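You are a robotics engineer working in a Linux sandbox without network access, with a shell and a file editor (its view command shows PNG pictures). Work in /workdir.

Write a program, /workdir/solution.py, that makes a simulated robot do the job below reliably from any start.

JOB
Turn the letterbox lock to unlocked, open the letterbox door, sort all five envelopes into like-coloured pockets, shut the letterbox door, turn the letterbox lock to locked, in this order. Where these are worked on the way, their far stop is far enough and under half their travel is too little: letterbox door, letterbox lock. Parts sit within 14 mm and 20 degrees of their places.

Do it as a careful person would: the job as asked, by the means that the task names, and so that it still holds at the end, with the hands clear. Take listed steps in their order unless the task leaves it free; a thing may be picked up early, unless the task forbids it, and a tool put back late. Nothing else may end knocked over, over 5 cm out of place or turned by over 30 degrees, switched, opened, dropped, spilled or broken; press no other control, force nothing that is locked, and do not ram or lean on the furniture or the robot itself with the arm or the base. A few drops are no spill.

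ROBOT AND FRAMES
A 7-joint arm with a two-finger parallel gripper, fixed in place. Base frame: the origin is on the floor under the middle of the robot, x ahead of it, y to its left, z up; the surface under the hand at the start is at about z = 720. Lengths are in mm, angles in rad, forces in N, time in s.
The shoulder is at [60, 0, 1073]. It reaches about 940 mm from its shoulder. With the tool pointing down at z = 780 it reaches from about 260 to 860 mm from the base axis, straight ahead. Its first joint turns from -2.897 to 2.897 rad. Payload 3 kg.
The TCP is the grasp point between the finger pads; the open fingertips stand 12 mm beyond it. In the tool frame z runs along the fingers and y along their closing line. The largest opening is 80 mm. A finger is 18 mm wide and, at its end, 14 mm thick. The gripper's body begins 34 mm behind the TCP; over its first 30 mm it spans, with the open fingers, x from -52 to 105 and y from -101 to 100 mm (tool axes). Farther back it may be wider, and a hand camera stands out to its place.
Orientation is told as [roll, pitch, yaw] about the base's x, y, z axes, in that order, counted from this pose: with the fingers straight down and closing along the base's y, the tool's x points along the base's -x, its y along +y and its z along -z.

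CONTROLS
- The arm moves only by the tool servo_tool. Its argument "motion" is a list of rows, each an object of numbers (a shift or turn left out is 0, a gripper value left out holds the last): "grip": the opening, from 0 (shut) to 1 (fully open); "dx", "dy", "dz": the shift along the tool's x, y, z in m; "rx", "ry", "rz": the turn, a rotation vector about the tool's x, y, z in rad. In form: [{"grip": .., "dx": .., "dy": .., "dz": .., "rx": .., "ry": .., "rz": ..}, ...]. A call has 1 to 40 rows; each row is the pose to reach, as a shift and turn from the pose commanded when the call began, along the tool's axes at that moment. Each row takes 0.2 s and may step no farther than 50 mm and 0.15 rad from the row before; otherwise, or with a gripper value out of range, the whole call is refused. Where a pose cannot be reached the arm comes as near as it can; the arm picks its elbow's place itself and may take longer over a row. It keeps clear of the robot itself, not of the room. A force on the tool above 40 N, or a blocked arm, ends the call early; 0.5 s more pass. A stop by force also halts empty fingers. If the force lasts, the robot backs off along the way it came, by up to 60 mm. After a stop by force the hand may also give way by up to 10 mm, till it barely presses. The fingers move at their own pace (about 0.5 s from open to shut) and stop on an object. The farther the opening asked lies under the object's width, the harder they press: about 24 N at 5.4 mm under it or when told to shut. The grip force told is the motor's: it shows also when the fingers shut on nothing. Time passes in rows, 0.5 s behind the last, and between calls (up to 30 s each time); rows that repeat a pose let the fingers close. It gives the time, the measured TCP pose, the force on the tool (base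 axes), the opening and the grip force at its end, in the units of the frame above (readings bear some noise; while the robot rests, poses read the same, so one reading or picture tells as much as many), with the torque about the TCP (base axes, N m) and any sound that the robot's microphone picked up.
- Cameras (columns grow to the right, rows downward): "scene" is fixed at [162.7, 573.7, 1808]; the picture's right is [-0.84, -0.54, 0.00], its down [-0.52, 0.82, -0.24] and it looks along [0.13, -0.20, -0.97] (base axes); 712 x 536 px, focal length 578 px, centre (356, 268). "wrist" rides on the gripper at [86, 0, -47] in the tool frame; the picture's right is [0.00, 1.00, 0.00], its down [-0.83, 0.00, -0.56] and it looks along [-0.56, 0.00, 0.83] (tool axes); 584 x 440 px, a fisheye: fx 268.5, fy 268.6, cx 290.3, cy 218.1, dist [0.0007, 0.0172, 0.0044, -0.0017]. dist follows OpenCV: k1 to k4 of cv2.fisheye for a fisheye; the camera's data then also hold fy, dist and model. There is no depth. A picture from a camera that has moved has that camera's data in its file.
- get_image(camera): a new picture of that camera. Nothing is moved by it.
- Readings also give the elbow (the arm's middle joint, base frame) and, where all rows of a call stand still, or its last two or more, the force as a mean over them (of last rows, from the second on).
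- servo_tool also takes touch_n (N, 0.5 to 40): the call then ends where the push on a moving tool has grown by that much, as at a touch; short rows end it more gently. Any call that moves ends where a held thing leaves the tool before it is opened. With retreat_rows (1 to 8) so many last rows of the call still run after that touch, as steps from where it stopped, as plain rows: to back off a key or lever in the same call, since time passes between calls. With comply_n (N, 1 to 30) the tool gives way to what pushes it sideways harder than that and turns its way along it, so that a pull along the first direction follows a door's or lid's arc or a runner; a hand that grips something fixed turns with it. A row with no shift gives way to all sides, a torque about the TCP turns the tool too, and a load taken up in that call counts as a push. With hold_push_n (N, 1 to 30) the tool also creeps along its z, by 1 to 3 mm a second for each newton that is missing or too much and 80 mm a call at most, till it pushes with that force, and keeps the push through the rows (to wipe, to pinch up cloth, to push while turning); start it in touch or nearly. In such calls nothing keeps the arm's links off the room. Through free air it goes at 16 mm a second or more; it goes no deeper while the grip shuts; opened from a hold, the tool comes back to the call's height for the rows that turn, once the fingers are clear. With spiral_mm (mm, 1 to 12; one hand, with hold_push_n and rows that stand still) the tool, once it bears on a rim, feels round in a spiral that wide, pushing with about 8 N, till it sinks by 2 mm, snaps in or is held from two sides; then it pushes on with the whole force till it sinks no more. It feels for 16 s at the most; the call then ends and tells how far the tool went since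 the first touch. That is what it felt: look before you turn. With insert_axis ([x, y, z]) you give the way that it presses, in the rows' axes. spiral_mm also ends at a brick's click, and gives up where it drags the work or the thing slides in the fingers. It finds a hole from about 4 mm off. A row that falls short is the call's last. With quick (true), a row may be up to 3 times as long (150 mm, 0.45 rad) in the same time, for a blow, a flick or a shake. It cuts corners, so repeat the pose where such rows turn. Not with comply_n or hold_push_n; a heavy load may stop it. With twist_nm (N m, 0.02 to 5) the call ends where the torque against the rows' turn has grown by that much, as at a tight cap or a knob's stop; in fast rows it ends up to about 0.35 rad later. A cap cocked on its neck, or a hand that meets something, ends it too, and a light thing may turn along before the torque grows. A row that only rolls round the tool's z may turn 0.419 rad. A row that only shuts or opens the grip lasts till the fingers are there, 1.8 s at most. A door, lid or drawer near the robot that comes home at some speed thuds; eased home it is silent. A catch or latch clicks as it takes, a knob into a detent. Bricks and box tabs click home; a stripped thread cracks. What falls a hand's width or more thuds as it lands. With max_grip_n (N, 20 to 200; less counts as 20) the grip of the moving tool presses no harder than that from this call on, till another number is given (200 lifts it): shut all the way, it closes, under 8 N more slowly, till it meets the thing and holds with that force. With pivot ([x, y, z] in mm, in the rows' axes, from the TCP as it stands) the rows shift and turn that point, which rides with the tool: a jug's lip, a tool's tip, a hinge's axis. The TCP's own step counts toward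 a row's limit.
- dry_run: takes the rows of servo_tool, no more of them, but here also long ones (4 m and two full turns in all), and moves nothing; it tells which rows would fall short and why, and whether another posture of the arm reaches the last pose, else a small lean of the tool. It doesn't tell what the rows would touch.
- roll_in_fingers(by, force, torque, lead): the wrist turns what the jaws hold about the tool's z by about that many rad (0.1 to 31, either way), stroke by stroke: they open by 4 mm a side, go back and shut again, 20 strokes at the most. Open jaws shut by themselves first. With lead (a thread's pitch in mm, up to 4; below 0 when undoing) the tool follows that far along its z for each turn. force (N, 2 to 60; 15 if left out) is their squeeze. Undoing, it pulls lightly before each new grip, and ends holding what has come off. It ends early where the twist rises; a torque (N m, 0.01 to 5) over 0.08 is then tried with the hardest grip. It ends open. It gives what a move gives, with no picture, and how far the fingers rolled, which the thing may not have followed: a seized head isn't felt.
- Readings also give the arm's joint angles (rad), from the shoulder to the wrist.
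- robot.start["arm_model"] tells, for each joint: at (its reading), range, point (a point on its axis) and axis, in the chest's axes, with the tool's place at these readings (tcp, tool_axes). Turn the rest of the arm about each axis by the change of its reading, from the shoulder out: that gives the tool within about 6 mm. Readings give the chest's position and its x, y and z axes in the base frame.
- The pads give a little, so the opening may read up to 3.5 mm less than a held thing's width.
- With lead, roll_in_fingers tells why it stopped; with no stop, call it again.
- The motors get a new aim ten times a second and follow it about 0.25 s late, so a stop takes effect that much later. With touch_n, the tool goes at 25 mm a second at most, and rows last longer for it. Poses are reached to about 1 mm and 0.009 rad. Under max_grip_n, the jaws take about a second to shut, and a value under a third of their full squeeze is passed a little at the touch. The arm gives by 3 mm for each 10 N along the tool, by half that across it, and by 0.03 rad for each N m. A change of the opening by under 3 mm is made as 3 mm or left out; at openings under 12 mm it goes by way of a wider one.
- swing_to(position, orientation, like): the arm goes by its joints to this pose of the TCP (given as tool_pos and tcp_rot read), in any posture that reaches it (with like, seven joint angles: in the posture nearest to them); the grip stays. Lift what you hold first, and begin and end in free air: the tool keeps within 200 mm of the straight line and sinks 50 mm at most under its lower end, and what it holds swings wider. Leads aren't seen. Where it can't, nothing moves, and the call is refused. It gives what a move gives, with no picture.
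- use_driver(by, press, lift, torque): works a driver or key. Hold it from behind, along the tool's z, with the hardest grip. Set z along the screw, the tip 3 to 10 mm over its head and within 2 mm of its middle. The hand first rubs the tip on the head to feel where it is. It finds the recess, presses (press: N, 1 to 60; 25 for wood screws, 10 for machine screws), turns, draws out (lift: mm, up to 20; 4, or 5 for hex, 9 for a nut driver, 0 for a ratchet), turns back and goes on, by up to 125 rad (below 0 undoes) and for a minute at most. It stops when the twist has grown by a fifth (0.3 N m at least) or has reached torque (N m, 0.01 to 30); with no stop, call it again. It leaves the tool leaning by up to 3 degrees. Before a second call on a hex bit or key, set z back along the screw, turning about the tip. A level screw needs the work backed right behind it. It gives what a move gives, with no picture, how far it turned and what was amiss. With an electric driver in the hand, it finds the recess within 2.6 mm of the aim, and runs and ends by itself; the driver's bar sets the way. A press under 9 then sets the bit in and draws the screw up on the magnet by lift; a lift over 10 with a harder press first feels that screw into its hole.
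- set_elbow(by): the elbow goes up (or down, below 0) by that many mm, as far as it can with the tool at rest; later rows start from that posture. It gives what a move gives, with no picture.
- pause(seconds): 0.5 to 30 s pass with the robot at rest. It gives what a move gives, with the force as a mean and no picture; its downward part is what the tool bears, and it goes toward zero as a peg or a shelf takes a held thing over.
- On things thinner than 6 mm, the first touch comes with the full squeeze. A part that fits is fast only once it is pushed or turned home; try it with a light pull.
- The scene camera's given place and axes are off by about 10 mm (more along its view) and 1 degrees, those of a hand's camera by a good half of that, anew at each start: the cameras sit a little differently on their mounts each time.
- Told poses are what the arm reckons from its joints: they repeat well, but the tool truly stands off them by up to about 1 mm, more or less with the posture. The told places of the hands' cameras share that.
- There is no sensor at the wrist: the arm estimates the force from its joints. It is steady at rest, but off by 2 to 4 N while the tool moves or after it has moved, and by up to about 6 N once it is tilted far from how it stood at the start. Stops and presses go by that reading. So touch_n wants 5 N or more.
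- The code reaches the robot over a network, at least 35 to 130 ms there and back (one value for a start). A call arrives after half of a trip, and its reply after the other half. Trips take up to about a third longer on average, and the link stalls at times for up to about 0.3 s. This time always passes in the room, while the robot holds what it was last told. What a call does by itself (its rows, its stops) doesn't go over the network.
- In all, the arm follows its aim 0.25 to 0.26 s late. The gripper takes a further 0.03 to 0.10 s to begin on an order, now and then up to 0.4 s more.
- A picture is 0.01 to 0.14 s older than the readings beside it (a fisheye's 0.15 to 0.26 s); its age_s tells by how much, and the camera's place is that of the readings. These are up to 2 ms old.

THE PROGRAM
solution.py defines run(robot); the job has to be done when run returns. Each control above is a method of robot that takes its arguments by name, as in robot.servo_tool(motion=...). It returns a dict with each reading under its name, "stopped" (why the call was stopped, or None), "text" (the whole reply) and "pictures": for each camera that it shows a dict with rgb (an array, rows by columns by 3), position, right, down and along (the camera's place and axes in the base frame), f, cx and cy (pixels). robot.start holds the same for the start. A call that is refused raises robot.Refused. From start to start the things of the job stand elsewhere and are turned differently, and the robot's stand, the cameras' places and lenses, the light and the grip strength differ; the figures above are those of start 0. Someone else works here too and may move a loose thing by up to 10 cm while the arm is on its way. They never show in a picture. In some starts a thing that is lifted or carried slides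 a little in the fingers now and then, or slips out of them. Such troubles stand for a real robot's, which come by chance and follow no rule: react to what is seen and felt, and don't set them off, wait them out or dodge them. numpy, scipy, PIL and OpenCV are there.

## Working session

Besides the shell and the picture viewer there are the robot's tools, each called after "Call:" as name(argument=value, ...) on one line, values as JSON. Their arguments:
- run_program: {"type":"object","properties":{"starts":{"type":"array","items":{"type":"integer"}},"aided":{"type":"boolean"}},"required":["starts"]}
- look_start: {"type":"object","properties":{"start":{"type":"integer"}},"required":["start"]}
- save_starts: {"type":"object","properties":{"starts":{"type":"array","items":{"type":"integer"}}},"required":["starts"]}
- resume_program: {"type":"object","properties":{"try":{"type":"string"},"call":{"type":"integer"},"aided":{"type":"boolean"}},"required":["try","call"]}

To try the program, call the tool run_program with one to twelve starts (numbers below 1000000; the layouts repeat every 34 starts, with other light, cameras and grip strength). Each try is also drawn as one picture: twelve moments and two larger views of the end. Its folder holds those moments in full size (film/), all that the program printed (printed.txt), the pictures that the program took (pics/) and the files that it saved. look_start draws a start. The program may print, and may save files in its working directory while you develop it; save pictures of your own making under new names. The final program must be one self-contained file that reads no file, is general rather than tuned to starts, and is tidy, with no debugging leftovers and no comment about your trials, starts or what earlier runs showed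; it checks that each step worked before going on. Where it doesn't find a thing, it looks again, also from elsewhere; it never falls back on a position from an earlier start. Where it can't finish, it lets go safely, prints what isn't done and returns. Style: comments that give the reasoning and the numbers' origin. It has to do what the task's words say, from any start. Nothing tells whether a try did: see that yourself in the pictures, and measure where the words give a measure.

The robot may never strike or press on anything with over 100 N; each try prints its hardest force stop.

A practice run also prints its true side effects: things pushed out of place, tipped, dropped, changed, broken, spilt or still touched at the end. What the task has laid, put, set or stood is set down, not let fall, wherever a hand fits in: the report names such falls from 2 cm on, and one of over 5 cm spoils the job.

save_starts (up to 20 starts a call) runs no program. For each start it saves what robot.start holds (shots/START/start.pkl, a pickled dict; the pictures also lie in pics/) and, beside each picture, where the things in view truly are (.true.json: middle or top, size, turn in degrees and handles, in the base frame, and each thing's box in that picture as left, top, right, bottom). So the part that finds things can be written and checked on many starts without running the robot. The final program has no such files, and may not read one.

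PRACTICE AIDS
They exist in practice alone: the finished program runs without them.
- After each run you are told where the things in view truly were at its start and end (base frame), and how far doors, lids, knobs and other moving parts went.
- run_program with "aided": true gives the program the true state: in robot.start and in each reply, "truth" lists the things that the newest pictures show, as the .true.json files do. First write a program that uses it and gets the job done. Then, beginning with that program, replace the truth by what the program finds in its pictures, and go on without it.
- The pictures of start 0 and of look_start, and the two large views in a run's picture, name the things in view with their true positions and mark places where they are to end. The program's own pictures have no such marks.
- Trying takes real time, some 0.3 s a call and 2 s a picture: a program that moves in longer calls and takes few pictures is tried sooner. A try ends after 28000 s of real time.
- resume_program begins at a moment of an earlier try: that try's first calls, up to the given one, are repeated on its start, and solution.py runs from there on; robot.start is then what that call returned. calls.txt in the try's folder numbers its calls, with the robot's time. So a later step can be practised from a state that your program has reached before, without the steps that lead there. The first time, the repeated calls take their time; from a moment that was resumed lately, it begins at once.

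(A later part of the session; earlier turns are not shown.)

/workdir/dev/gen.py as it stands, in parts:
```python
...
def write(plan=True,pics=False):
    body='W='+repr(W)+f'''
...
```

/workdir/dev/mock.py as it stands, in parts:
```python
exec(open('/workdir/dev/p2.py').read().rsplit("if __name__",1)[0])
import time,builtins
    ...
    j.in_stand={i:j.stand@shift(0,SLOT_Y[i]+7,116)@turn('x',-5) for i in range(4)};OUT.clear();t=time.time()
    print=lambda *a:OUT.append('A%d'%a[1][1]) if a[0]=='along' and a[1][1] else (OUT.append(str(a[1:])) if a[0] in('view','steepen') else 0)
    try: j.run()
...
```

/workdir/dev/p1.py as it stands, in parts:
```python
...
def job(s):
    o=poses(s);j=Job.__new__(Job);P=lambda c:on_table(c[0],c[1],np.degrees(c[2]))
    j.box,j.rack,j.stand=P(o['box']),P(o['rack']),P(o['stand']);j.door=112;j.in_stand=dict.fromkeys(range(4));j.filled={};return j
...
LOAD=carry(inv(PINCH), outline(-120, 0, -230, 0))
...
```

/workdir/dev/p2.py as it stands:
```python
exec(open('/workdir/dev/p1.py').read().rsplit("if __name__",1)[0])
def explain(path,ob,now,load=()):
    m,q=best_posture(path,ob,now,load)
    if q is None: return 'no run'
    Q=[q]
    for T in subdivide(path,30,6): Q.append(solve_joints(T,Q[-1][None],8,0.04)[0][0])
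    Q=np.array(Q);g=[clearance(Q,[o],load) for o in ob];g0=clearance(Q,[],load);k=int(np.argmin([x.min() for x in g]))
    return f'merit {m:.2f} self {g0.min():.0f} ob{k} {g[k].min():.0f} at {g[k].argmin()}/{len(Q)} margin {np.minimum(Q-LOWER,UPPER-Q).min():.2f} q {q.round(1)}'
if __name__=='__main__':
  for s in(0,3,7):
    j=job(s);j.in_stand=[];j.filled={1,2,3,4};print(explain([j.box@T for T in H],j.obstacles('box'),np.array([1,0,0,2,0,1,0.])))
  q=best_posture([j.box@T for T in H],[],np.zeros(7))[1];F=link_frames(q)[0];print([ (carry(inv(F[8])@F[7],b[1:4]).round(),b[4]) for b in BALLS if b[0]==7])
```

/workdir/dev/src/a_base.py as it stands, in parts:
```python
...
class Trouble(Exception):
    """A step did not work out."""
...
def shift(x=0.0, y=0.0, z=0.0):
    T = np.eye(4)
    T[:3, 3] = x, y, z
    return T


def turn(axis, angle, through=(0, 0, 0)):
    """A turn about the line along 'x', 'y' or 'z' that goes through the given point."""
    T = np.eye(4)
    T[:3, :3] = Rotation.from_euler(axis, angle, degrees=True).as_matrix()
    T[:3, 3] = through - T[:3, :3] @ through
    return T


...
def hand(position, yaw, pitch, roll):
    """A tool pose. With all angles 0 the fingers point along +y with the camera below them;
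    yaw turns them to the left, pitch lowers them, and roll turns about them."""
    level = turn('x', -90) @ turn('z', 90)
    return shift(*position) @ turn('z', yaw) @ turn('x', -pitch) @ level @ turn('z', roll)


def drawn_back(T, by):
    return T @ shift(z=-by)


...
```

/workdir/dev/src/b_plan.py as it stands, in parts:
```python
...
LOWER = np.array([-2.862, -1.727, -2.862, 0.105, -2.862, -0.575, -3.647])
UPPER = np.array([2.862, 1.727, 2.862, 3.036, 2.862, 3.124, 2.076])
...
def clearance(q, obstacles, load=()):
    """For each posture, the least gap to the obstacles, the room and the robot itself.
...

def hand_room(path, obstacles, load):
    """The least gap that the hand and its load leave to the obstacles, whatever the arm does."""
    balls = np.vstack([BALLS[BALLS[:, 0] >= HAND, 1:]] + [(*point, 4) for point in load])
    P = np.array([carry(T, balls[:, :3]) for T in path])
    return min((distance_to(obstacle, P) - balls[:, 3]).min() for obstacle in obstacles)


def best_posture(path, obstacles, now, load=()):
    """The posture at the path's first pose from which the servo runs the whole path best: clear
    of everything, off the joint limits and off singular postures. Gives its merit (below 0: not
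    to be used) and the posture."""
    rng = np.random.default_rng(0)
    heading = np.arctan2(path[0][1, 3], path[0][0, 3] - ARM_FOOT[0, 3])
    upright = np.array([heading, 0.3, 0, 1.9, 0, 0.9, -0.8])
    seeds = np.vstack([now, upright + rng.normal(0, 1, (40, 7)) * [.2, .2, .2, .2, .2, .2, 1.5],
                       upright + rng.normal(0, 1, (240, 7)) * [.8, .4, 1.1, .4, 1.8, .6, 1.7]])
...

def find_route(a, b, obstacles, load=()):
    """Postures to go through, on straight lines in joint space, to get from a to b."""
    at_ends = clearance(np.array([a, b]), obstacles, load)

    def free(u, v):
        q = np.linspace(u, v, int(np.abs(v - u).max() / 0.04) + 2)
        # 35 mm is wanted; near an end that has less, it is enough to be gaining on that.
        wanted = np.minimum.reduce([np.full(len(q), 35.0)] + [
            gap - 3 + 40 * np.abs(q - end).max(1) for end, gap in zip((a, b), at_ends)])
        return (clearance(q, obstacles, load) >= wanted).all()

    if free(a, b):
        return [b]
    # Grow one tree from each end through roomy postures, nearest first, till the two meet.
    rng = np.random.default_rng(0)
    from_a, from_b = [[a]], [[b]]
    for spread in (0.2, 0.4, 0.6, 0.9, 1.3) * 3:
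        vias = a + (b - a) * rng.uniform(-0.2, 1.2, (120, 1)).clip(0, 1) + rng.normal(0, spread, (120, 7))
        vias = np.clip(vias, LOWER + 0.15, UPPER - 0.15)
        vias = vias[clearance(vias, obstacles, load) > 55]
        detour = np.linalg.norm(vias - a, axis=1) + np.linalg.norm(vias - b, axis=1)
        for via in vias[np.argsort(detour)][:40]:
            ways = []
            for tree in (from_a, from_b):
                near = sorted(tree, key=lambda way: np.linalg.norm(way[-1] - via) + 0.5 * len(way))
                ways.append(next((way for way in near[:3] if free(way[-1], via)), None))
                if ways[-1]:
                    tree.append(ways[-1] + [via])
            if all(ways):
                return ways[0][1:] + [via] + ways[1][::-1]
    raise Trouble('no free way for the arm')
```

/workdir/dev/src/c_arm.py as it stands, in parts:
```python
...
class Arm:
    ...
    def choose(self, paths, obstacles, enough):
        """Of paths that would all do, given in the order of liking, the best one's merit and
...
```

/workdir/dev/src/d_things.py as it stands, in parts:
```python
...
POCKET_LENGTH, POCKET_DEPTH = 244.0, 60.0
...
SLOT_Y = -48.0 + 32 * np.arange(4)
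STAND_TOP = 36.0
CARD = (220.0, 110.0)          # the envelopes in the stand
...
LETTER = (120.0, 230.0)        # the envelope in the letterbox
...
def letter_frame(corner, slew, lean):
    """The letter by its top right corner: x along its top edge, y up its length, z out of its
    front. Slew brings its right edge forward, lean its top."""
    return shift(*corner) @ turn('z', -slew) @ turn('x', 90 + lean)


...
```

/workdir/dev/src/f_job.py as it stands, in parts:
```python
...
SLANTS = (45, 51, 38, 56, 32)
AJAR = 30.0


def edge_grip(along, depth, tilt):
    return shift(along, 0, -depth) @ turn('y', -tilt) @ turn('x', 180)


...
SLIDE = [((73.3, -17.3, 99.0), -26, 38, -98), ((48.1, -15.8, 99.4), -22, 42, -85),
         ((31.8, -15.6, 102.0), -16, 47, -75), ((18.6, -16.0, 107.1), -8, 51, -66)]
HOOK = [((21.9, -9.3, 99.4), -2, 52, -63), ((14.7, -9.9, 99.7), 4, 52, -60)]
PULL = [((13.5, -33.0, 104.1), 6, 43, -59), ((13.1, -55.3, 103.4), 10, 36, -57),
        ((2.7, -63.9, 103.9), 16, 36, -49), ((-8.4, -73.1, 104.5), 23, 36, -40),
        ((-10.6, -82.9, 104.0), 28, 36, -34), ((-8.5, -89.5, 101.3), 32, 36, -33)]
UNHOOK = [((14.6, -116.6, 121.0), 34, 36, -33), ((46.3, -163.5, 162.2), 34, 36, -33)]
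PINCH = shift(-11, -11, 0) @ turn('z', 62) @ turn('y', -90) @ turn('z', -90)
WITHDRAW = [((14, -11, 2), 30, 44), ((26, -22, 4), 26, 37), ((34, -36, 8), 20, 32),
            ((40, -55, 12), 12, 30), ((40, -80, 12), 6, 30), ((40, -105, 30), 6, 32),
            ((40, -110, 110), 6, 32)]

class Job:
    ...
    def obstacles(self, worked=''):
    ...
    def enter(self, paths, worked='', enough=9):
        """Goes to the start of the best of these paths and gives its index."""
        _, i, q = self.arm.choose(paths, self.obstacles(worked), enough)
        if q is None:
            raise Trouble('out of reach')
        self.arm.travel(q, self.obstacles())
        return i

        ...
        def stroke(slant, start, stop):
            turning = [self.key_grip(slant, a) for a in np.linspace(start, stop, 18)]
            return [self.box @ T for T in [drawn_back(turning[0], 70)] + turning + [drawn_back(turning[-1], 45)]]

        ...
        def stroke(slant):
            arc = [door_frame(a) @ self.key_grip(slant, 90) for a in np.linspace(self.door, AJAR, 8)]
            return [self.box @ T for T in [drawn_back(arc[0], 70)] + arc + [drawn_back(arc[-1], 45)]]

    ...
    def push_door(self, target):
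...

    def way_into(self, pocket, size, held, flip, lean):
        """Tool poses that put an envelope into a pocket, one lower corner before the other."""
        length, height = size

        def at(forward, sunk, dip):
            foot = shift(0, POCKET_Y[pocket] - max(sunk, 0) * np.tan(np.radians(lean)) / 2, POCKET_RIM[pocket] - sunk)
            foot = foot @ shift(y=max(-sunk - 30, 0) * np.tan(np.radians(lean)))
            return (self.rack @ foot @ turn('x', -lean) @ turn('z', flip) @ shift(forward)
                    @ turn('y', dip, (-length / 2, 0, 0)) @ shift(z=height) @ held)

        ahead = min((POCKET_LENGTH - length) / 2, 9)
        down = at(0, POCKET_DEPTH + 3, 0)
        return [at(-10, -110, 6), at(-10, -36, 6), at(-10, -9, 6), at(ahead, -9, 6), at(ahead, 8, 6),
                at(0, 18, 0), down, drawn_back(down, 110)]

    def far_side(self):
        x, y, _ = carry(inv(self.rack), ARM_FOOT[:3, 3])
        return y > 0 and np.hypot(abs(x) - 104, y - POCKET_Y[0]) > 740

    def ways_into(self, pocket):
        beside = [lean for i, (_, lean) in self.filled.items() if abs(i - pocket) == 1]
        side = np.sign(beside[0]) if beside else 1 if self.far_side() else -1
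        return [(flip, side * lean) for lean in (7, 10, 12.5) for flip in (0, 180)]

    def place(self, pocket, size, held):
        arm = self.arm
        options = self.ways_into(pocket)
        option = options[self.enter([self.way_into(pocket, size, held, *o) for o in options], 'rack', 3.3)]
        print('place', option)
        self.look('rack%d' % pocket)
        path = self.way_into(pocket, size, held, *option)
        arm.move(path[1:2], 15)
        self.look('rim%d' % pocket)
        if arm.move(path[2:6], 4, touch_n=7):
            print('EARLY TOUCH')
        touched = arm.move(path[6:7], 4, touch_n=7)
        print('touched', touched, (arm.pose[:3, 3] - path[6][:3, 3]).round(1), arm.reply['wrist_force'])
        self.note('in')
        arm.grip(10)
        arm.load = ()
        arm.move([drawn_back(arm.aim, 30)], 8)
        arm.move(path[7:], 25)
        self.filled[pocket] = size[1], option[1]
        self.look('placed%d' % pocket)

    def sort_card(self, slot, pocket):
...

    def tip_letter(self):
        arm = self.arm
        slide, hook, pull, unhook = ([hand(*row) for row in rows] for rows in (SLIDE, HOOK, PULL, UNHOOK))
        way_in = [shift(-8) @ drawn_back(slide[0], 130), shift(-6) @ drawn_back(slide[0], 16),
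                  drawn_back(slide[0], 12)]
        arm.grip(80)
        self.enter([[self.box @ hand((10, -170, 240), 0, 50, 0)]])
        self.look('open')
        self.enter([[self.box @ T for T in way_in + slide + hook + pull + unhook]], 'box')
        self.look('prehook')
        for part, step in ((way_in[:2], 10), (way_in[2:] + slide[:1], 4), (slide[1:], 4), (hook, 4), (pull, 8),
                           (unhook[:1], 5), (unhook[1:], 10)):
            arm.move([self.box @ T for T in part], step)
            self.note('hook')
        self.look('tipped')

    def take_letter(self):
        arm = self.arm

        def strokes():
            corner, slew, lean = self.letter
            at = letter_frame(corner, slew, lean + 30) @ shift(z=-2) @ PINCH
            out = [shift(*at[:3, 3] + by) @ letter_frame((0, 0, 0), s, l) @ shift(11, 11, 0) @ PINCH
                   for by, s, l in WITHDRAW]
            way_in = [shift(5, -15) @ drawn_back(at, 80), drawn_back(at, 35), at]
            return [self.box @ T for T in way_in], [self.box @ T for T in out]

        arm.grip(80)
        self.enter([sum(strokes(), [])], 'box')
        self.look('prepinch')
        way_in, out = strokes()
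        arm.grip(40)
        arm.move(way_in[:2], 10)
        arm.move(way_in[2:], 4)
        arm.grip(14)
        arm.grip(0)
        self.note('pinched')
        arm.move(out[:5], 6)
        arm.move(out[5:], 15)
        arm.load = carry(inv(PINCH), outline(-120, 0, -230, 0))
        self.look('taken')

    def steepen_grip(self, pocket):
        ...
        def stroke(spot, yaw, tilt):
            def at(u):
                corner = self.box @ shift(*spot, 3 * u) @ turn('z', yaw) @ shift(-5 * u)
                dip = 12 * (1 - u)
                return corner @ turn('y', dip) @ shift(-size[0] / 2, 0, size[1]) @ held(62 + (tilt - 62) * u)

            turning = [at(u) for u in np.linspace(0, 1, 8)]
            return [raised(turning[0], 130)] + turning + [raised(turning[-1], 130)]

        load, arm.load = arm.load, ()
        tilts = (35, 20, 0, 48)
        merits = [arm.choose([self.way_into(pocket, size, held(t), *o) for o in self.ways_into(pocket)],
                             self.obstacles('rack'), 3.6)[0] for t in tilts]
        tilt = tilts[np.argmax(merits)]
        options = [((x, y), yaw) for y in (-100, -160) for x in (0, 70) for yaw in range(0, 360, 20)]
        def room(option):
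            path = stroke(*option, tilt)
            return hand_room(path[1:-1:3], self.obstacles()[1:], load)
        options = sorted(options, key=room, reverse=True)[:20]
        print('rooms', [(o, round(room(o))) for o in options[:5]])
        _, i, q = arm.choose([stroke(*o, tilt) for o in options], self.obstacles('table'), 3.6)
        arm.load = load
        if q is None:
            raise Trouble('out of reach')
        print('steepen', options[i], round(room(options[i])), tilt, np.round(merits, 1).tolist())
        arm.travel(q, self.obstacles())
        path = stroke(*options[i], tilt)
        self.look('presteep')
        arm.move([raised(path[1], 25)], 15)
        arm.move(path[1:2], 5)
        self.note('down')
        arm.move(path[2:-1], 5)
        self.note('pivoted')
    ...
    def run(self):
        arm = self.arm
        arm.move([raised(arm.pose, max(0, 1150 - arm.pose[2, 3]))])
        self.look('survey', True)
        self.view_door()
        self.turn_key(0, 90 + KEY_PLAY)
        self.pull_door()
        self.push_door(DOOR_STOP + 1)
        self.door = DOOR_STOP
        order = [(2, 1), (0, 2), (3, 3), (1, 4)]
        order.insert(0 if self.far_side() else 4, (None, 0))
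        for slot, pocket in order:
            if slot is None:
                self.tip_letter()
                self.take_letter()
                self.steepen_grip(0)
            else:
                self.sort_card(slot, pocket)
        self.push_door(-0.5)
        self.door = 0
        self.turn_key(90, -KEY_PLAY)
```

```bash
cd /workdir/dev; python - <<'EOF'
s=open('src/b_plan.py').read()
a=s.index("def find_route(")
s=s[:a]+'''def find_route(a, b, obstacles, load=()):
    """Postures to go through, on straight lines in joint space, to get from a to b."""
    at_ends = clearance(np.array([a, b]), obstacles, load)

    def advance(u, v):
        """How far from u toward v the way is free. 35 mm of room are wanted; near an end of the
        route that has less, it is enough to be gaining on that."""
        q = np.linspace(u, v, int(np.abs(v - u).max() / 0.04) + 2)
        wanted = np.minimum.reduce([np.full(len(q), 35.0)] + [
            gap - 3 + 40 * np.abs(q - end).max(1) for end, gap in zip((a, b), at_ends)])
        tight = np.flatnonzero(clearance(q, obstacles, load) < wanted)
        return q[max(tight[0] - 3, 0)] if len(tight) else v

    def grow(tree, toward):
        way = min(tree, key=lambda way: np.linalg.norm(way[-1] - toward))
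        tree.append(way + [advance(way[-1], toward)])
        return tree[-1]

    # One tree grows from each end toward random postures, ever farther afield, till they meet.
    rng = np.random.default_rng(0)
    trees = [[a]], [[b]]
    for i in range(600):
        aim = a + (b - a) * rng.uniform() + rng.normal(0, min(0.15 + i / 60, 1.2), 7)
        aim = np.clip(aim, LOWER + 0.15, UPPER - 0.15) if i else b
        one = grow(trees[i % 2], aim)
        other = grow(trees[1 - i % 2], one[-1])
        if other[-1] is one[-1]:
            way = (one + other[-2::-1])[::1 - i % 2 * 2]
            route = [a]
            while len(way) > 1:    # leave out the corners that are not needed
                far = next((k for k in range(len(way) - 1, 1, -1) if advance(way[0], way[k]) is way[k]), 1)
                way = way[far:]
                route.append(way[0])
            return route[1:]
    raise Trouble('no free way for the arm')

'''
open('src/b_plan.py','w').write(s)

s=open('src/f_job.py').read()
a=s.index("    def far_side(");b=s.index("    def place(")
s=s[:a]+'''    def ways_into(self):
        return [(flip, self.side * lean) for lean in (7, 10, 12.5) for flip in (0, 180)]

    def letter_tilt(self, pocket):
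        """The merit of the best way to put the letter in, and the hand's tilt for it."""
        best = (0, None)
        for tilt in (20, 0, 35, 48):
            paths = [self.way_into(pocket, LETTER[::-1], edge_grip(-104, 11, tilt), *o) for o in self.ways_into()]
            merit = self.arm.choose(paths, self.obstacles('rack'), 3.6)[0]
            if merit > best[0]:
                best = (merit, tilt)
            if merit > 3.6:
                break
        return best

    def plan_order(self, cards, pocket):
        """After how many cards the letter has its turn, and the side that all lean to."""
        in_stand, filled = self.in_stand, self.filled
        best = (-1, None, None)
        for done in range(len(cards), -1, -1):
            self.in_stand = {slot: in_stand[slot] for slot, _ in cards[done:]}
            reach = self.arm.choose([self.hook_path()], self.obstacles('box'), 0)[0]
            for self.side in (-1, 1):
                if reach > best[0]:
                    self.filled = {p: (CARD[1], self.side) for _, p in cards[:done]}
                    merit = min(reach, self.letter_tilt(pocket)[0] - 0.4 - 0.2 * (self.side > 0))
                    if merit > best[0]:
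                        best = (merit, done, self.side)
            if best[0] > 2.3:
                break
        self.in_stand, self.filled = in_stand, filled
        print('order', best)
        self.side = best[2]
        return best[1]

'''+s[b:]
s=s.replace("self.ways_into(pocket)","self.ways_into()")
a=s.index("        tilts = (35, 20, 0, 48)");b=s.index("        options = [((x, y), yaw)")
s=s[:a]+"        merits, tilt = self.letter_tilt(pocket)\n        if tilt is None:\n            raise Trouble('out of reach')\n"+s[b:]
s=s.replace("order.insert(0 if self.far_side() else 4, (None, 0))","order.insert(self.plan_order(order, 0), (None, 0))")
s=s.replace('''    def tip_letter(self):''','''    def hook_path(self):
        slide, hook, pull, unhook = ([hand(*row) for row in rows] for rows in (SLIDE, HOOK, PULL, UNHOOK))
        way_in = [shift(-8) @ drawn_back(slide[0], 130), shift(-6) @ drawn_back(slide[0], 16),
                  drawn_back(slide[0], 12)]
        return [self.box @ T for T in way_in + slide + hook + pull + unhook]

    def tip_letter(self):''')
s=s.replace("corner = self.box @ shift(*spot, 3 * u) @ turn('z', yaw) @ shift(-5 * u)","corner = spot @ turn('z', yaw) @ shift(-5 * u, 0, 3 * u)")
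s=s.replace('''        options = [((x, y), yaw) for y in (-100, -160) for x in (0, 70) for yaw in range(0, 360, 20)]
''','''        spots = [self.box @ shift(x, y) for y in (-100, -170) for x in (0, 70)]
        options = [(spot, yaw) for spot in spots for yaw in range(0, 360, 20)]
''').replace('''        options = sorted(options, key=room, reverse=True)[:20]
        print('rooms', [(o, round(room(o))) for o in options[:5]])
''','''        options = sorted(options, key=room, reverse=True)[:20]
        if not self.in_stand:
            options = [(self.stand @ turn('z', yaw) @ shift(30, 0, STAND_TOP), 0) for yaw in (20, 160, -20, -160)] + options
''').replace("print('steepen', options[i], round(room(options[i])), tilt, np.round(merits, 1).tolist())","print('steepen', i, round(room(options[i])), tilt, round(merits, 1))")
open('src/f_job.py','w').write(s)
s=open('mock.py').read()
s=s.replace("('view','steepen')","('view','steepen','order')").replace("OUT.append(str(a[1:]))","OUT.append(str(np.round(a[1:],1).tolist()) if a[0]!='view' else 'view')")
open('mock.py','w').write(s)
EOF
export OMP_NUM_THREADS=1; (python mock.py $(seq 0 2 33) > o1.txt 2>&1 &  python mock.py $(seq 1 2 33) > o2.txt 2>&1; wait); cat o1.txt o2.txt | sort -n
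```

```text
0 17s 120 [[3.0, 4.0, -1.0]] [0.0, -21.0, 0.0, 3.4] place2:16/0.47 turn_k1:18/0.43
1 17s 95 [[2.9, 4.0, -1.0]] A45 A45 [0.0, -22.0, 48.0, 3.2] place2:14/0.40 turn_k1:18/0.41
2 20s 107 [[3.1, 4.0, -1.0]] A-45 place2:22/0.70 [0.0, -21.0, 0.0, 3.5]
3 22s 98 pull_d0:56/0.08 [[3.0, 4.0, -1.0]] [0.0, -21.0, 0.0, 3.5]
4 20s 104 pull_d0:40/0.08 [[3.1, 4.0, -1.0]] A-85 place2:17/0.51 [0.0, -21.0, 0.0, 3.5] place2:16/0.40 push_d2:116/0.67 turn_k5:41/0.32
5 19s 91 [[3.1, 4.0, -1.0]] [0.0, -21.0, 0.0, 3.5] place2:16/0.45 push_d2:117/0.86
6 21s 79 view turn_k7:38/0.40 push_d2:116/0.92 [[3.2, 4.0, -1.0]] sort_c0:6/1.00 [0.0, -21.0, 0.0, 3.6] push_d4:113/0.74 turn_k5:41/0.30 turn_k2:22/0.38
7 19s 104 pull_d3:36/0.07 [[2.7, 4.0, -1.0]] tip_le0:29/0.04 [0.0, -21.0, 0.0, 3.5] turn_k5:78/0.23
8 24s 80 [[2.8, 4.0, -1.0]] tip_le0:29/0.04 take_l0:53/0.04 [0.0, -21.0, 0.0, 3.5] FAIL no free way for the arm <module> run steepen_grip travel find_route
9 14s 52 [[0, 1, 1]] FAIL out of reach <module> run tip_letter en enter
10 21s 117 turn_k3:26/0.43 [[3.0, 4.0, -1.0]] A-45 [1.0, -21.0, 20.0, 3.5] place5:19/0.64 turn_k5:45/0.34
11 22s 110 [[3.1, 4.0, -1.0]] [0.0, -21.0, 0.0, 3.5] place3:16/0.40 turn_k5:74/0.34
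12 18s 101 [[2.9, 4.0, -1.0]] [0.0, -22.0, 48.0, 3.3] place2:14/0.41 turn_k5:89/0.29
13 22s 109 [[2.5, 4.0, 1.0]] tip_le0:25/0.08 [0.0, -22.0, 48.0, 3.0] place0:8/0.73 turn_k5:89/0.33
14 18s 93 turn_k3:32/0.40 [[3.1, 4.0, -1.0]] [3.0, -21.0, 0.0, 3.5] place2:13/0.41 turn_k5:80/0.24
15 18s 112 pull_d0:61/0.08 [[3.0, 4.0, -1.0]] [1.0, -19.0, 35.0, 3.4] place5:17/0.63 turn_k5:80/0.47
16 16s 121 [[2.8, 4.0, -1.0]] [0.0, -22.0, 48.0, 3.2]
17 19s 90 [[3.2, 4.0, -1.0]] [1.0, -21.0, 0.0, 3.7] push_d2:117/0.93
18 23s 113 turn_k3:7/0.40 pull_d3:7/0.48 [[2.8, 4.0, -1.0]] [1.0, -22.0, 48.0, 3.3] turn_k5:42/0.35
19 17s 81 [[3.1, 4.0, -1.0]] place4:24/0.62 [0.0, -21.0, 0.0, 3.6] push_d2:117/0.92
20 19s 105 [[3.1, 4.0, -1.0]] [0.0, -21.0, 0.0, 3.4] place3:16/0.84 turn_k1:18/0.49
21 29s 117 pull_d0:35/0.09 [[3.1, 4.0, -1.0]] [1.0, -21.0, 0.0, 3.5] place4:21/0.40
22 17s 100 [[2.9, 4.0, -1.0]] [0.0, -22.0, 48.0, 3.3] place4:17/0.40 turn_k3:16/0.50
23 19s 93 [[2.5, 4.0, 1.0]] [0.0, -22.0, 48.0, 3.1] place1:8/0.83 turn_k1:18/0.43
24 18s 86 pull_d0:74/0.06 [[3.2, 4.0, -1.0]] [0.0, -21.0, 0.0, 3.5] turn_k3:16/0.39
25 18s 108 [[2.6, 4.0, -1.0]] [0.0, -22.0, 48.0, 2.9] place1:5/0.73 turn_k3:16/0.53
26 28s 92 [[2.8, 1.0, 1.0]] [2.0, 94.0, 0.0, 3.3] place3:13/0.58 push_d2:116/0.69 turn_k5:42/0.52
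27 14s 102 [[3.0, 4.0, -1.0]] [0.0, -22.0, 48.0, 3.3] place2:14/0.51 push_d2:117/0.86
28 39s 56 pull_d0:61/0.08 [[2.2, 1.0, 1.0]] tip_le0:11/0.04 [5.0, 83.0, 0.0, 3.3] FAIL no free way for the arm <module> run steepen_grip travel find_route
29 16s 95 pull_d0:37/0.08 [[3.1, 4.0, -1.0]] [0.0, -21.0, 0.0, 3.5] push_d2:117/0.90
30 18s 85 pull_d0:80/0.09 [[3.2, 4.0, -1.0]] [0.0, -21.0, 0.0, 3.5]
31 17s 93 turn_k1:38/0.32 [[2.9, 4.0, -1.0]] A-45 place3:25/0.33 place4:24/0.54 [0.0, -21.0, 0.0, 3.5] place3:16/0.41 turn_k3:16/0.41
32 16s 91 [[3.0, 4.0, -1.0]] [1.0, -21.0, 0.0, 3.5]
33 34s 93 [[2.8, 1.0, 1.0]] tip_le0:29/0.08 [1.0, 94.0, 0.0, 3.3]
```

```bash
cd /workdir/dev; cat > p4.py <<'EOF'
exec(open('/workdir/dev/p2.py').read().rsplit("if __name__",1)[0])
import itertools
now=np.array([1,0,0,2,0,1,0.])
class A: joints=now;load=();choose=Arm.choose
for s in map(int,sys.argv[1:]):
    j=job(s);j.arm=A();E={i:j.stand@shift(0,SLOT_Y[i]+7,116)@turn('x',-5) for i in range(4)}
    for keep in ((),(0,),(1,),(2,),(3,)):
        j.in_stand={i:E[i] for i in keep};print(s,keep,explain(j.hook_path(),j.obstacles('box'),now))
    for filled in ((),(1,),(1,2),(1,2,3),(4,),(3,)):
        j.filled={p:(110,1) for p in filled};j.side=1
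        for tilt in (0,20,35):
            print(s,filled,tilt,[explain(j.way_into(0,(230,120),edge_grip(-104,11,tilt),f,l),j.obstacles('rack'),now).split(' margin')[0] for f in (0,180) for l in (10,12.5,16)])
EOF
python p4.py 9 | cut -c1-260
cat > p5.py <<'EOF'
src=open('/workdir/dev/mock.py').read()
pre,post=src.split("import os\n")
exec(pre+"import os\n")
_fr=find_route
def find_route(a,b,ob,load=()):
    try: return _fr(a,b,ob,load)
    except Trouble:
        builtins.print('a',a.round(2),'b',b.round(2),[clearance(np.array([a,b]),[o],load).round() for o in ob[:7]],clearance(np.array([a,b]),[],load),clearance(np.array([a,b]),[],()));raise
exec(post)
EOF
python p5.py 8 28
```

```text
9 () merit 3.59 self 140 ob1 29 at 13/30 margin 0.27 q [ 0.1  0.6  1.   2.2 -2.2  0.7  0.4]
9 (0,) merit 2.52 self 139 ob12 18 at 23/30 margin 0.12 q [ 0.5  0.5  0.6  2.1 -2.2  0.5  0.6]
9 (1,) merit -16.02 self 139 ob12 -7 at 23/30 margin 0.12 q [ 0.5  0.5  0.6  2.1 -2.2  0.5  0.6]
9 (2,) merit 1.44 self 126 ob12 2 at 24/30 margin 0.04 q [-0.3  1.5  1.4  2.3 -2.5  1.3 -0.2]
9 (3,) merit 2.75 self 139 ob12 10 at 24/30 margin 0.28 q [ 0.   0.7  1.1  2.2 -2.2  0.8  0.3]
9 () 0 ['merit 3.36 self 32 ob11 23 at 10/15', 'merit 3.46 self 38 ob11 17 at 10/15', 'merit 3.16 self 47 ob11 9 at 10/15', 'no run', 'no run', 'merit -29.43 self 28 ob1 -20 at 10/15']
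9 () 20 ['merit 3.10 self 31 ob11 20 at 10/15', 'merit 3.24 self 37 ob11 14 at 10/15', 'merit 3.01 self 46 ob11 6 at 10/15', 'no run', 'no run', 'no run']
9 () 35 ['no run', 'merit 2.68 self 35 ob11 10 at 10/15', 'merit 2.60 self 43 ob11 2 at 9/14', 'no run', 'no run', 'no run']
9 (1,) 0 ['merit 2.97 self 32 ob9 13 at 10/15', 'merit 3.20 self 38 ob9 11 at 10/15', 'merit 3.16 self 47 ob9 9 at 10/15', 'no run', 'no run', 'merit -29.43 self 28 ob1 -20 at 10/15']
9 (1,) 20 ['merit 2.70 self 31 ob9 10 at 10/15', 'merit 2.98 self 37 ob9 8 at 10/15', 'merit 3.01 self 46 ob12 6 at 10/15', 'no run', 'no run', 'no run']
9 (1,) 35 ['no run', 'merit 2.59 self 35 ob9 8 at 10/15', 'merit 2.60 self 43 ob12 2 at 9/14', 'no run', 'no run', 'no run']
9 (1, 2) 0 ['merit -11.37 self 32 ob11 -3 at 10/15', 'merit -13.66 self 38 ob11 -6 at 10/15', 'merit -16.89 self 47 ob11 -9 at 10/15', 'no run', 'no run', 'merit -29.43 self 28 ob1 -20 at 10/15']
9 (1, 2) 20 ['merit -13.09 self 31 ob11 -5 at 10/15', 'merit -14.92 self 37 ob11 -7 at 10/15', 'merit -17.43 self 46 ob11 -10 at 10/15', 'no run', 'no run', 'no run']
9 (1, 2) 35 ['no run', 'merit -8.97 self 35 ob11 -1 at 10/15', 'merit -9.19 self 43 ob11 -1 at 9/14', 'no run', 'no run', 'no run']
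9 (1, 2, 3) 0 ['merit -25.81 self 32 ob13 -18 at 10/15', 'merit -30.58 self 38 ob13 -23 at 10/15', 'merit -26.05 self 47 ob13 -18 at 10/15', 'no run', 'no run', 'merit -29.43 self 28 ob1 -20 at 10/15']
9 (1, 2, 3) 20 ['merit -21.78 self 31 ob13 -13 at 10/15', 'merit -21.81 self 37 ob13 -14 at 10/15', 'merit -21.21 self 46 ob13 -13 at 10/15', 'no run', 'no run', 'no run']
9 (1, 2, 3) 35 ['no run', 'merit -9.93 self 35 ob13 -2 at 10/15', 'merit -9.38 self 43 ob13 -2 at 9/14', 'no run', 'no run', 'no run']
9 (4,) 0 ['merit 2.90 self 32 ob12 11 at 10/15', 'merit 2.90 self 38 ob12 5 at 10/15', 'merit -11.98 self 47 ob12 -4 at 11/15', 'no run', 'no run', 'merit -29.43 self 28 ob1 -20 at 10/15']
9 (4,) 20 ['merit 2.77 self 31 ob12 12 at 10/15', 'merit 2.86 self 37 ob12 6 at 10/15', 'merit -8.39 self 46 ob12 -1 at 10/15', 'no run', 'no run', 'no run']
9 (4,) 35 ['no run', 'merit 2.68 self 35 ob11 10 at 10/15', 'merit 2.60 self 43 ob11 2 at 9/14', 'no run', 'no run', 'no run']
9 (3,) 0 ['merit -25.81 self 32 ob11 -18 at 10/15', 'merit -30.58 self 38 ob11 -23 at 10/15', 'merit -26.05 self 47 ob11 -18 at 10/15', 'no run', 'no run', 'merit -29.43 self 28 ob1 -20 at 10/15']
9 (3,) 20 ['merit -21.78 self 31 ob11 -13 at 10/15', 'merit -21.81 self 37 ob11 -14 at 10/15', 'merit -21.21 self 46 ob11 -13 at 10/15', 'no run', 'no run', 'no run']
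9 (3,) 35 ['no run', 'merit -9.93 self 35 ob11 -2 at 10/15', 'merit -9.38 self 43 ob11 -2 at 9/14', 'no run', 'no run', 'no run']
a [-1.15  0.27  1.99  2.4  -2.44 -0.53  0.67] b [-0.42  0.71  1.86  2.33 -1.08  1.98 -0.4 ] [array([86., 90.]), array([ 6., 78.]), array([132.,  90.]), array([132.,  90.]), array([20., 90.]), array([23., 90.]), array([100.,  90.])] [131.88276749  90.21588626] [131.88276749  90.21588626]
8 20s 80 [[2.8, 4.0, -1.0]] tip_le0:29/0.04 take_l0:53/0.04 [0.0, -21.0, 0.0, 3.5] FAIL no free way for the arm <module> run steepen_grip travel find_route find_route
a [-1.01  1.35  1.81  2.7  -1.54  0.78 -0.51] b [ 1.74 -0.37  0.02  2.75 -1.05  1.07 -0.91] [array([24., 69.]), array([ 6., 69.]), array([24., 69.]), array([24., 69.]), array([20., 69.]), array([23., 69.]), array([24., 69.])] [23.73658238 68.54651718] [23.73658238 68.54651718]
28 37s 56 pull_d0:61/0.08 [[2.2, 1.0, 1.0]] tip_le0:11/0.04 [5.0, 83.0, 0.0, 3.3] FAIL no free way for the arm <module> run steepen_grip travel find_route find_route
```

```bash
cd /workdir/dev; python - <<'EOF'
s=open('src/f_job.py').read()
s=s.replace("def way_into(self, pocket, size, held, flip, lean):","def way_into(self, pocket, size, held, flip, lean, short=0):").replace("down = at(0, POCKET_DEPTH + 3, 0)","down = at(0, POCKET_DEPTH + 2 - short, 0)")
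open('src/f_job.py','w').write(s)
EOF
cat > p4.py <<'EOF'
exec(open('/workdir/dev/p2.py').read().rsplit("if __name__",1)[0])
now=np.array([1,0,0,2,0,1,0.])
for s in map(int,sys.argv[1:]):
    j=job(s);j.in_stand={}
    for side in (-1,1):
      j.filled={p:(110,side) for p in (1,2,3,4)}
      for short in (0,9,18):
        r=[(best_posture(j.way_into(0,(230,120),edge_grip(-104,11,tilt),f,side*l,short),j.obstacles('rack'),now)[0],tilt,f,l) for tilt in (0,20,35,48) for f in (0,180) for l in (7,10,12.5)]
        r.sort(reverse=True);m,tilt,f,l=r[0]
        if m>0: print(s,side,short,r[0][1:],explain(j.way_into(0,(230,120),edge_grip(-104,11,tilt),f,side*l,short),j.obstacles('rack'),now))
j=job(0);j.in_stand={}
at = letter_frame((0,-91,222), 32,48) @ shift(z=-2) @ PINCH
for by in ((40,-105,30),(40,-110,110),(40,-130,130),(40,-145,100),(80,-130,130),(110,-130,130),(60,-140,60),(60,-125,200)):
    T=j.box@shift(*at[:3, 3] + by) @ letter_frame((0, 0, 0), 6,32) @ shift(11, 11, 0) @ PINCH
    print(by,[round(hand_room([T],[o],LOAD)) for o in j.obstacles()[:7]],round(hand_room([T],j.obstacles()[1:2],())))
EOF
python p4.py 9 26 > o1.txt & python p4.py 28 33 13 | head -n -8; wait; cat o1.txt
```

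```text
28 1 18 (0, 0, 7) merit 3.12 self 61 ob13 7 at 8/13 margin 0.65 q [ 0.6  0.8 -0.3  1.1  0.2  1.1  1. ]
33 1 18 (0, 180, 7) merit 3.15 self 76 ob13 7 at 9/14 margin 0.81 q [-0.1  0.7  0.1  1.3  0.   1.1 -1.5]
13 -1 0 (48, 0, 7) merit 2.27 self 51 ob13 11 at 10/15 margin 0.39 q [0.1 1.2 0.4 0.5 0.4 1.5 1.7]
13 -1 9 (48, 0, 7) merit 2.47 self 51 ob13 16 at 10/15 margin 0.39 q [0.1 1.2 0.4 0.5 0.4 1.5 1.7]
13 -1 18 (48, 0, 7) merit 2.70 self 51 ob13 22 at 9/14 margin 0.39 q [0.1 1.2 0.4 0.5 0.4 1.5 1.7]
13 1 0 (48, 0, 7) merit 3.13 self 93 ob11 8 at 10/15 margin 0.75 q [ 0.3  0.7 -0.   1.4  0.9  1.1  1.2]
13 1 9 (48, 0, 7) merit 3.20 self 93 ob13 9 at 10/15 margin 0.77 q [ 0.3  0.7 -0.   1.4  0.9  1.1  1.2]
13 1 18 (48, 0, 7) merit 3.27 self 93 ob13 10 at 9/14 margin 0.79 q [ 0.3  0.7 -0.   1.4  0.9  1.1  1.2]
26 1 18 (0, 180, 7) merit 2.85 self 51 ob13 7 at 9/14 margin 0.57 q [ 0.7  0.9  0.3  0.9 -0.1  1.2 -1.4]
(40, -105, 30) [6, 1, 207, 149, 18, 34, 66] 75
(40, -110, 110) [86, 6, 241, 178, 20, 22, 100] 113
(40, -130, 130) [106, 26, 261, 184, 27, 26, 95] 139
(40, -145, 100) [76, 41, 253, 161, 33, 38, 71] 144
(80, -130, 130) [106, 26, 235, 158, 64, 63, 120] 139
(110, -130, 130) [106, 26, 216, 144, 92, 91, 143] 139
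(60, -140, 60) [36, 36, 218, 126, 50, 61, 74] 120
(60, -125, 200) [176, 21, 293, 227, 44, 32, 142] 176
```

```bash
cd /workdir/dev; python - <<'EOF'
s=open('src/f_job.py').read()
s=s.replace('''        down = at(0, POCKET_DEPTH + 2 - short, 0)
''','''        down = at(-short / 8, POCKET_DEPTH + 2 - short, np.degrees(short / length))
''').replace("at(0, 18, 0), down,","at(0, 16, 0), down,")
a=s.index("    def ways_into(");b=s.index("        print('place', option)")
s=s[:a]+'''    def best_way_into(self, pocket, size, grips, least=2.2):
        """The merit, the grip and the further arguments of way_into that suit the arm best."""
        best = (0, None, None)
        for short in (0, 16, 32):
            ways = [(flip, self.side * lean, short) for lean in (7, 10, 12.5) for flip in (0, 180)]
            for n, held in enumerate(grips):
                paths = [self.way_into(pocket, size, held, *way) for way in ways]
                merit, i, _ = self.arm.choose(paths, self.obstacles('rack'), 3.4)
                if merit - short / 40 > best[0]:
                    best = (merit - short / 40, n, ways[i])
                if merit > 3.4:
                    break
            if best[0] > least:
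                break
        return best

    def choose_side(self, pocket):
        filled, merits = self.filled, []
        for self.side in (-1, 1):
            self.filled = {p: (CARD[1], self.side) for p in range(5) if p != pocket}
            merits.append(self.best_way_into(pocket, LETTER[::-1], [edge_grip(-104, 11, t) for t in TILTS])[0])
            if merits[0] > 2.6:
                break
        self.filled, self.side = filled, (-1, 1)[np.argmax(merits)]
        print('order', (merits + [0])[:2] + [self.side])

    def place(self, pocket, size, held):
        arm = self.arm
        option = self.best_way_into(pocket, size, [held])[2]
        if option is None:
            raise Trouble('out of reach')
        self.enter([self.way_into(pocket, size, held, *option)], 'rack')
'''+s[b:]
s=s.replace('''                        arm.choose([self.way_into(pocket, CARD, held, *o) for o in self.ways_into()],
                                   self.obstacles('rack'), 3.6)[0]) - abs(along) / 200''','''                        self.best_way_into(pocket, CARD, [held])[0]) - abs(along) / 200''')
s=s.replace('''        merits, tilt = self.letter_tilt(pocket)
        if tilt is None:
            raise Trouble('out of reach')
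''','''        merits, n, _ = self.best_way_into(pocket, size, [held(t) for t in TILTS])
        if n is None:
            raise Trouble('out of reach')
        tilt = TILTS[n]
''').replace("AJAR = 30.0","AJAR = 30.0\nTILTS = (20, 0, 35, 48)")
a=s.index("        order = [(2, 1)");b=s.index("        self.push_door(-0.5)")
s=s[:a]+'''        self.choose_side(0)
        for slot, pocket in ((2, 1), (0, 2), (3, 3), (1, 4)):
            self.sort_card(slot, pocket)
        self.tip_letter()
        self.take_letter()
        self.steepen_grip(0)
'''+s[b:]
s=s.replace('''((40, -105, 30), 6, 32),
            ((40, -110, 110), 6, 32)]''','''((40, -105, 30), 6, 32)]''')
s=s.replace("def strokes():\n            corner","def strokes(end):\n            corner").replace("for by, s, l in WITHDRAW]","for by, s, l in WITHDRAW + [(end, 6, 32)]]")
s=s.replace("self.enter([sum(strokes(), [])], 'box')","ends = ((80, -140, 130), (120, -135, 150), (60, -140, 60))\n        end = ends[self.enter([sum(strokes(end), []) for end in ends], 'box', 3.3)]").replace("way_in, out = strokes()","way_in, out = strokes(end)")
a=s.index("        spots = [self.box @ shift(x, y)");b=s.index("        _, i, q = arm.choose([stroke(*o, tilt)")
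s=s[:a]+'''        options = [(self.stand @ turn('z', yaw) @ shift(30, 0, STAND_TOP), 0) for yaw in (20, 160, -20, -160, 50, 130, -50, -130)]
'''+s[b:]
s=s.replace("print('steepen', i, round(room(options[i])), tilt, round(merits, 1))","print('steepen', i, tilt, round(merits, 1))")
open('src/f_job.py','w').write(s)
s=open('src/b_plan.py').read()
a=s.index("def hand_room(");b=s.index("def best_posture(")
open('dev_hand_room.txt','w').write(s[a:b])
open('src/b_plan.py','w').write(s[:a]+s[b:])
s=open('mock.py').read()
s=s.replace("if a[0] in('view','steepen','order') else 0","if a[0] in('view','steepen','order') or a[0]=='place' and (a[1][2] or abs(a[1][1])>7) else 0")
open('mock.py','w').write(s)
EOF
export OMP_NUM_THREADS=1; (python mock.py $(seq 0 2 33) > o1.txt 2>&1 &  python mock.py $(seq 1 2 33) > o2.txt 2>&1; wait); cat o1.txt o2.txt | sort -n
```

```text
0 12s 120 [[3.4, 0.0, -1.0]] [0.0, 0.0, 3.4] [[0, -10, 0]] turn_k1:18/0.43
1 17s 95 [[3.3, 0.0, -1.0]] A45 A45 [0.0, 48.0, 3.2] [[0, -10, 0]] turn_k1:18/0.41
2 13s 106 [[3.4, 0.0, -1.0]] A-45 [[0, -10, 0]] [0.0, 0.0, 3.4] [[0, -10, 0]]
3 16s 98 pull_d0:56/0.08 [[3.5, 0.0, -1.0]] [0.0, 0.0, 3.5] [[180, -10, 0]]
4 17s 105 pull_d0:40/0.08 [[3.4, 0.0, -1.0]] A-85 [[0, -10, 0]] [0.0, 20.0, 3.4] [[0, -10, 0]] push_d2:116/0.67 turn_k5:41/0.32
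5 13s 92 [[3.4, 0.0, -1.0]] [0.0, 0.0, 3.4] [[0, -10, 0]] push_d2:117/0.86
6 13s 82 view turn_k7:38/0.40 push_d2:116/0.92 [[3.5, 0.0, -1.0]] sort_c0:6/1.00 [0.0, 20.0, 3.4] [[0, -10, 0]] push_d4:113/0.74 turn_k5:41/0.30 turn_k2:22/0.38
7 22s 81 pull_d3:36/0.07 [[3.5, 0.0, -1.0]] tip_le0:29/0.04 [0.0, 0.0, 3.4] FAIL no free way for the arm <module> run steepen_grip travel find_route
8 19s 80 [[3.6, 0.0, -1.0]] tip_le0:29/0.04 [0.0, 20.0, 3.4] FAIL no free way for the arm <module> run steepen_grip travel find_route
9 25s 115 [[0.0, 2.1, 1.0]] [0.0, 0.0, 2.0] place0:7/0.41 [[0.0, 12.5, 32.0]] turn_k3:16/0.56
10 19s 115 turn_k3:26/0.43 [[3.3, 0.0, -1.0]] A-45 [1.0, 20.0, 3.4] [[180.0, -12.5, 0.0]] turn_k5:45/0.34
11 15s 109 [[3.4, 0.0, -1.0]] [0.0, 0.0, 3.4] [[180, -10, 0]] turn_k5:74/0.34
12 16s 95 [[3.3, 0.0, -1.0]] [0.0, 48.0, 3.3] [[0.0, -12.5, 0.0]] turn_k5:89/0.29
13 21s 105 [[2.2, 3.1, 1.0]] tip_le0:25/0.08 [0.0, 48.0, 3.0] place0:8/0.73 turn_k5:89/0.33
14 15s 100 turn_k3:32/0.40 [[3.4, 0.0, -1.0]] [3.0, 0.0, 3.5] [[180.0, -12.5, 0.0]] turn_k5:80/0.24
15 14s 108 pull_d0:61/0.08 [[3.4, 0.0, -1.0]] [1.0, 20.0, 3.4] [[180.0, -12.5, 0.0]] turn_k5:80/0.47
16 13s 120 [[3.2, 0.0, -1.0]] [0.0, 48.0, 3.2]
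17 14s 88 [[3.5, 0.0, -1.0]] [1.0, 0.0, 3.6] push_d2:117/0.93
18 20s 113 turn_k3:7/0.40 pull_d3:7/0.48 [[3.2, 0.0, -1.0]] [1.0, 48.0, 3.3] turn_k5:42/0.35
19 12s 81 [[3.4, 0.0, -1.0]] [[0.0, -12.5, 0.0]] [0.0, 0.0, 3.5] push_d2:117/0.92
20 19s 106 [[3.4, 0.0, -1.0]] [0.0, 20.0, 3.4] [[180.0, -12.5, 0.0]] turn_k1:18/0.49
21 20s 116 pull_d0:35/0.09 [[3.4, 0.0, -1.0]] [1.0, 0.0, 3.5] [[0.0, -12.5, 0.0]]
22 15s 99 [[3.3, 0.0, -1.0]] [0.0, 48.0, 3.3] [[0.0, -12.5, 0.0]] turn_k3:16/0.50
23 23s 95 [[2.5, 3.1, 1.0]] [0.0, 48.0, 3.1] place0:8/0.83 turn_k1:18/0.43
24 16s 86 pull_d0:74/0.06 [[3.5, 0.0, -1.0]] [0.0, 0.0, 3.5] turn_k3:16/0.39
25 17s 108 [[3.0, 0.0, -1.0]] [0.0, 48.0, 2.9] place0:5/0.73 turn_k3:16/0.53
26 28s 92 [[0.0, 2.3, 1.0]] [0.0, 0.0, 2.2] place0:4/0.58 [[180, 7, 16]] push_d2:116/0.69 turn_k5:42/0.52
27 12s 108 [[3.4, 0.0, -1.0]] [0.0, 48.0, 3.3] [[0.0, -12.5, 0.0]] push_d2:117/0.86
28 37s 75 pull_d0:61/0.08 [[1.8, 2.5, 1.0]] tip_le0:29/0.04 [0.0, 0.0, 2.4] FAIL no free way for the arm <module> run steepen_grip travel find_route
29 11s 97 pull_d0:37/0.08 [[3.5, 0.0, -1.0]] [0.0, 0.0, 3.4] [[0, -10, 0]] push_d2:117/0.90
30 18s 91 pull_d0:80/0.09 [[3.5, 0.0, -1.0]] [0.0, 20.0, 3.4] [[180.0, -12.5, 0.0]]
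31 13s 92 turn_k1:38/0.32 [[3.4, 0.0, -1.0]] A-45 [[180.0, -12.5, 0.0]] [[0.0, -12.5, 0.0]] [0.0, 0.0, 3.4] [[180, -10, 0]] turn_k3:16/0.41
32 13s 92 [[3.4, 0.0, -1.0]] [1.0, 0.0, 3.5] [[0, -10, 0]]
33 32s 96 [[0.0, 2.5, 1.0]] tip_le0:29/0.08 [1.0, 0.0, 2.5] place0:4/0.52 [[0, 7, 16]]
```

```bash
cd /workdir/dev; cat > p5.py <<'EOF'
src=open('/workdir/dev/mock.py').read()
pre,post=src.split("import os\n")
exec(pre+"import os\n")
_fr=find_route
def find_route(a,b,ob,load=()):
    try: return _fr(a,b,ob,load)
    except Trouble:
        import pickle;pickle.dump((a,b,ob,load),open(f'/workdir/dev/fail{s}.pkl','wb'))
        builtins.print('a',a.round(2),'b',b.round(2),[clearance(np.array([a,b]),[o],load).round() for o in ob[:7]],clearance(np.array([a,b]),[],load),clearance(np.array([a,b]),[],()))
        q=np.linspace(a,b,30);builtins.print(clearance(q,ob,load).round(),clearance(q,[],load).round(),clearance(q,[],()).round());raise
exec(post)
EOF
python p5.py 7 8 > o1.txt & python p5.py 28; wait; cat o1.txt
```

```text
a [-1.23  0.34  1.84  2.54 -2.34 -0.28  0.61] b [-0.73  0.53  1.97  2.41 -1.15  1.72 -0.65] [array([36., 94.]), array([36., 76.]), array([97., 94.]), array([97., 94.]), array([50., 94.]), array([61., 94.]), array([74., 94.])] [97.15621111 93.50871277] [97.15621111 93.50871277]
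[ 36.  10. -14. -36. -51. -48. -48. -50. -53. -49. -51. -49. -54. -52.
 -51. -46. -41. -37. -31. -21. -12.  -1.   1.  23.  47.  69.  69.  69.
  72.  76.] [ 97.  96.  94.  93.  92.  91.  90.  89.  89.  88.  88.  88.  89.  89.
  90.  91.  92.  94.  95.  97.  99. 102. 104. 107. 110. 110. 106. 102.
  98.  94.] [ 97.  96.  94.  93.  92.  91.  90.  89.  89.  88.  88.  88.  89.  89.
  90.  91.  92.  94.  95.  97.  99. 102. 104. 107. 110. 110. 106. 102.
  98.  94.]
28 40s 75 pull_d0:61/0.08 [[1.8, 2.5, 1.0]] tip_le0:29/0.04 [0.0, 0.0, 2.4] FAIL no free way for the arm <module> run steepen_grip travel find_route find_route
a [-1.15  0.48  2.14  2.75 -1.85  0.17  0.51] b [-0.44  0.79  2.    2.48 -1.18  1.97 -0.5 ] [array([24., 87.]), array([24., 87.]), array([24., 87.]), array([24., 87.]), array([24., 87.]), array([24., 87.]), array([24., 87.])] [24.09885441 86.9484467 ] [24.09885441 86.9484467 ]
[ 24.  20.   5.  -8. -20. -31. -40. -48. -53. -48. -49. -38. -34. -26.
 -21. -10.  -7.  -3.  -5.  -7.   4.   8.  19.  32.  46.  61.  76.  89.
  91.  87.] [24. 26. 28. 31. 33. 35. 38. 40. 43. 45. 48. 51. 54. 56. 59. 62. 65. 68.
 71. 74. 77. 81. 84. 87. 91. 94. 97. 96. 91. 87.] [24. 26. 28. 31. 33. 35. 38. 40. 43. 45. 48. 51. 54. 56. 59. 62. 65. 68.
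 71. 74. 77. 81. 84. 87. 91. 94. 97. 96. 91. 87.]
7 24s 81 pull_d3:36/0.07 [[3.5, 0.0, -1.0]] tip_le0:29/0.04 [0.0, 0.0, 3.4] FAIL no free way for the arm <module> run steepen_grip travel find_route find_route
a [-1.04  0.37  1.76  2.54 -2.42 -0.42  0.48] b [ 0.58 -0.2   0.64  2.41 -0.64  1.41 -0.8 ] [array([ 36., 100.]), array([36., 78.]), array([104., 100.]), array([104., 100.]), array([ 50., 100.]), array([ 61., 100.]), array([ 74., 100.])] [104.23930424 100.32888477] [104.23930424 100.32888477]
[ 36.  14.  -6. -25. -41. -53. -54. -51. -42. -34. -29. -27. -25. -22.
 -17. -12. -13. -10.  -6.  -7.  -5.  -4.   1.  17.  36.  49.  55.  62.
  70.  78.] [104. 101.  98.  95.  93.  91.  89.  88.  87.  87.  87.  87.  88.  89.
  91.  93.  95.  98. 102. 106. 110. 115. 120. 117. 112. 108. 104. 102.
 101. 100.] [104. 101.  98.  95.  93.  91.  89.  88.  87.  87.  87.  87.  88.  89.
  91.  93.  95.  98. 102. 106. 110. 115. 120. 117. 112. 108. 104. 102.
 101. 100.]
8 21s 80 [[3.6, 0.0, -1.0]] tip_le0:29/0.04 [0.0, 20.0, 3.4] FAIL no free way for the arm <module> run steepen_grip travel find_route find_route
```

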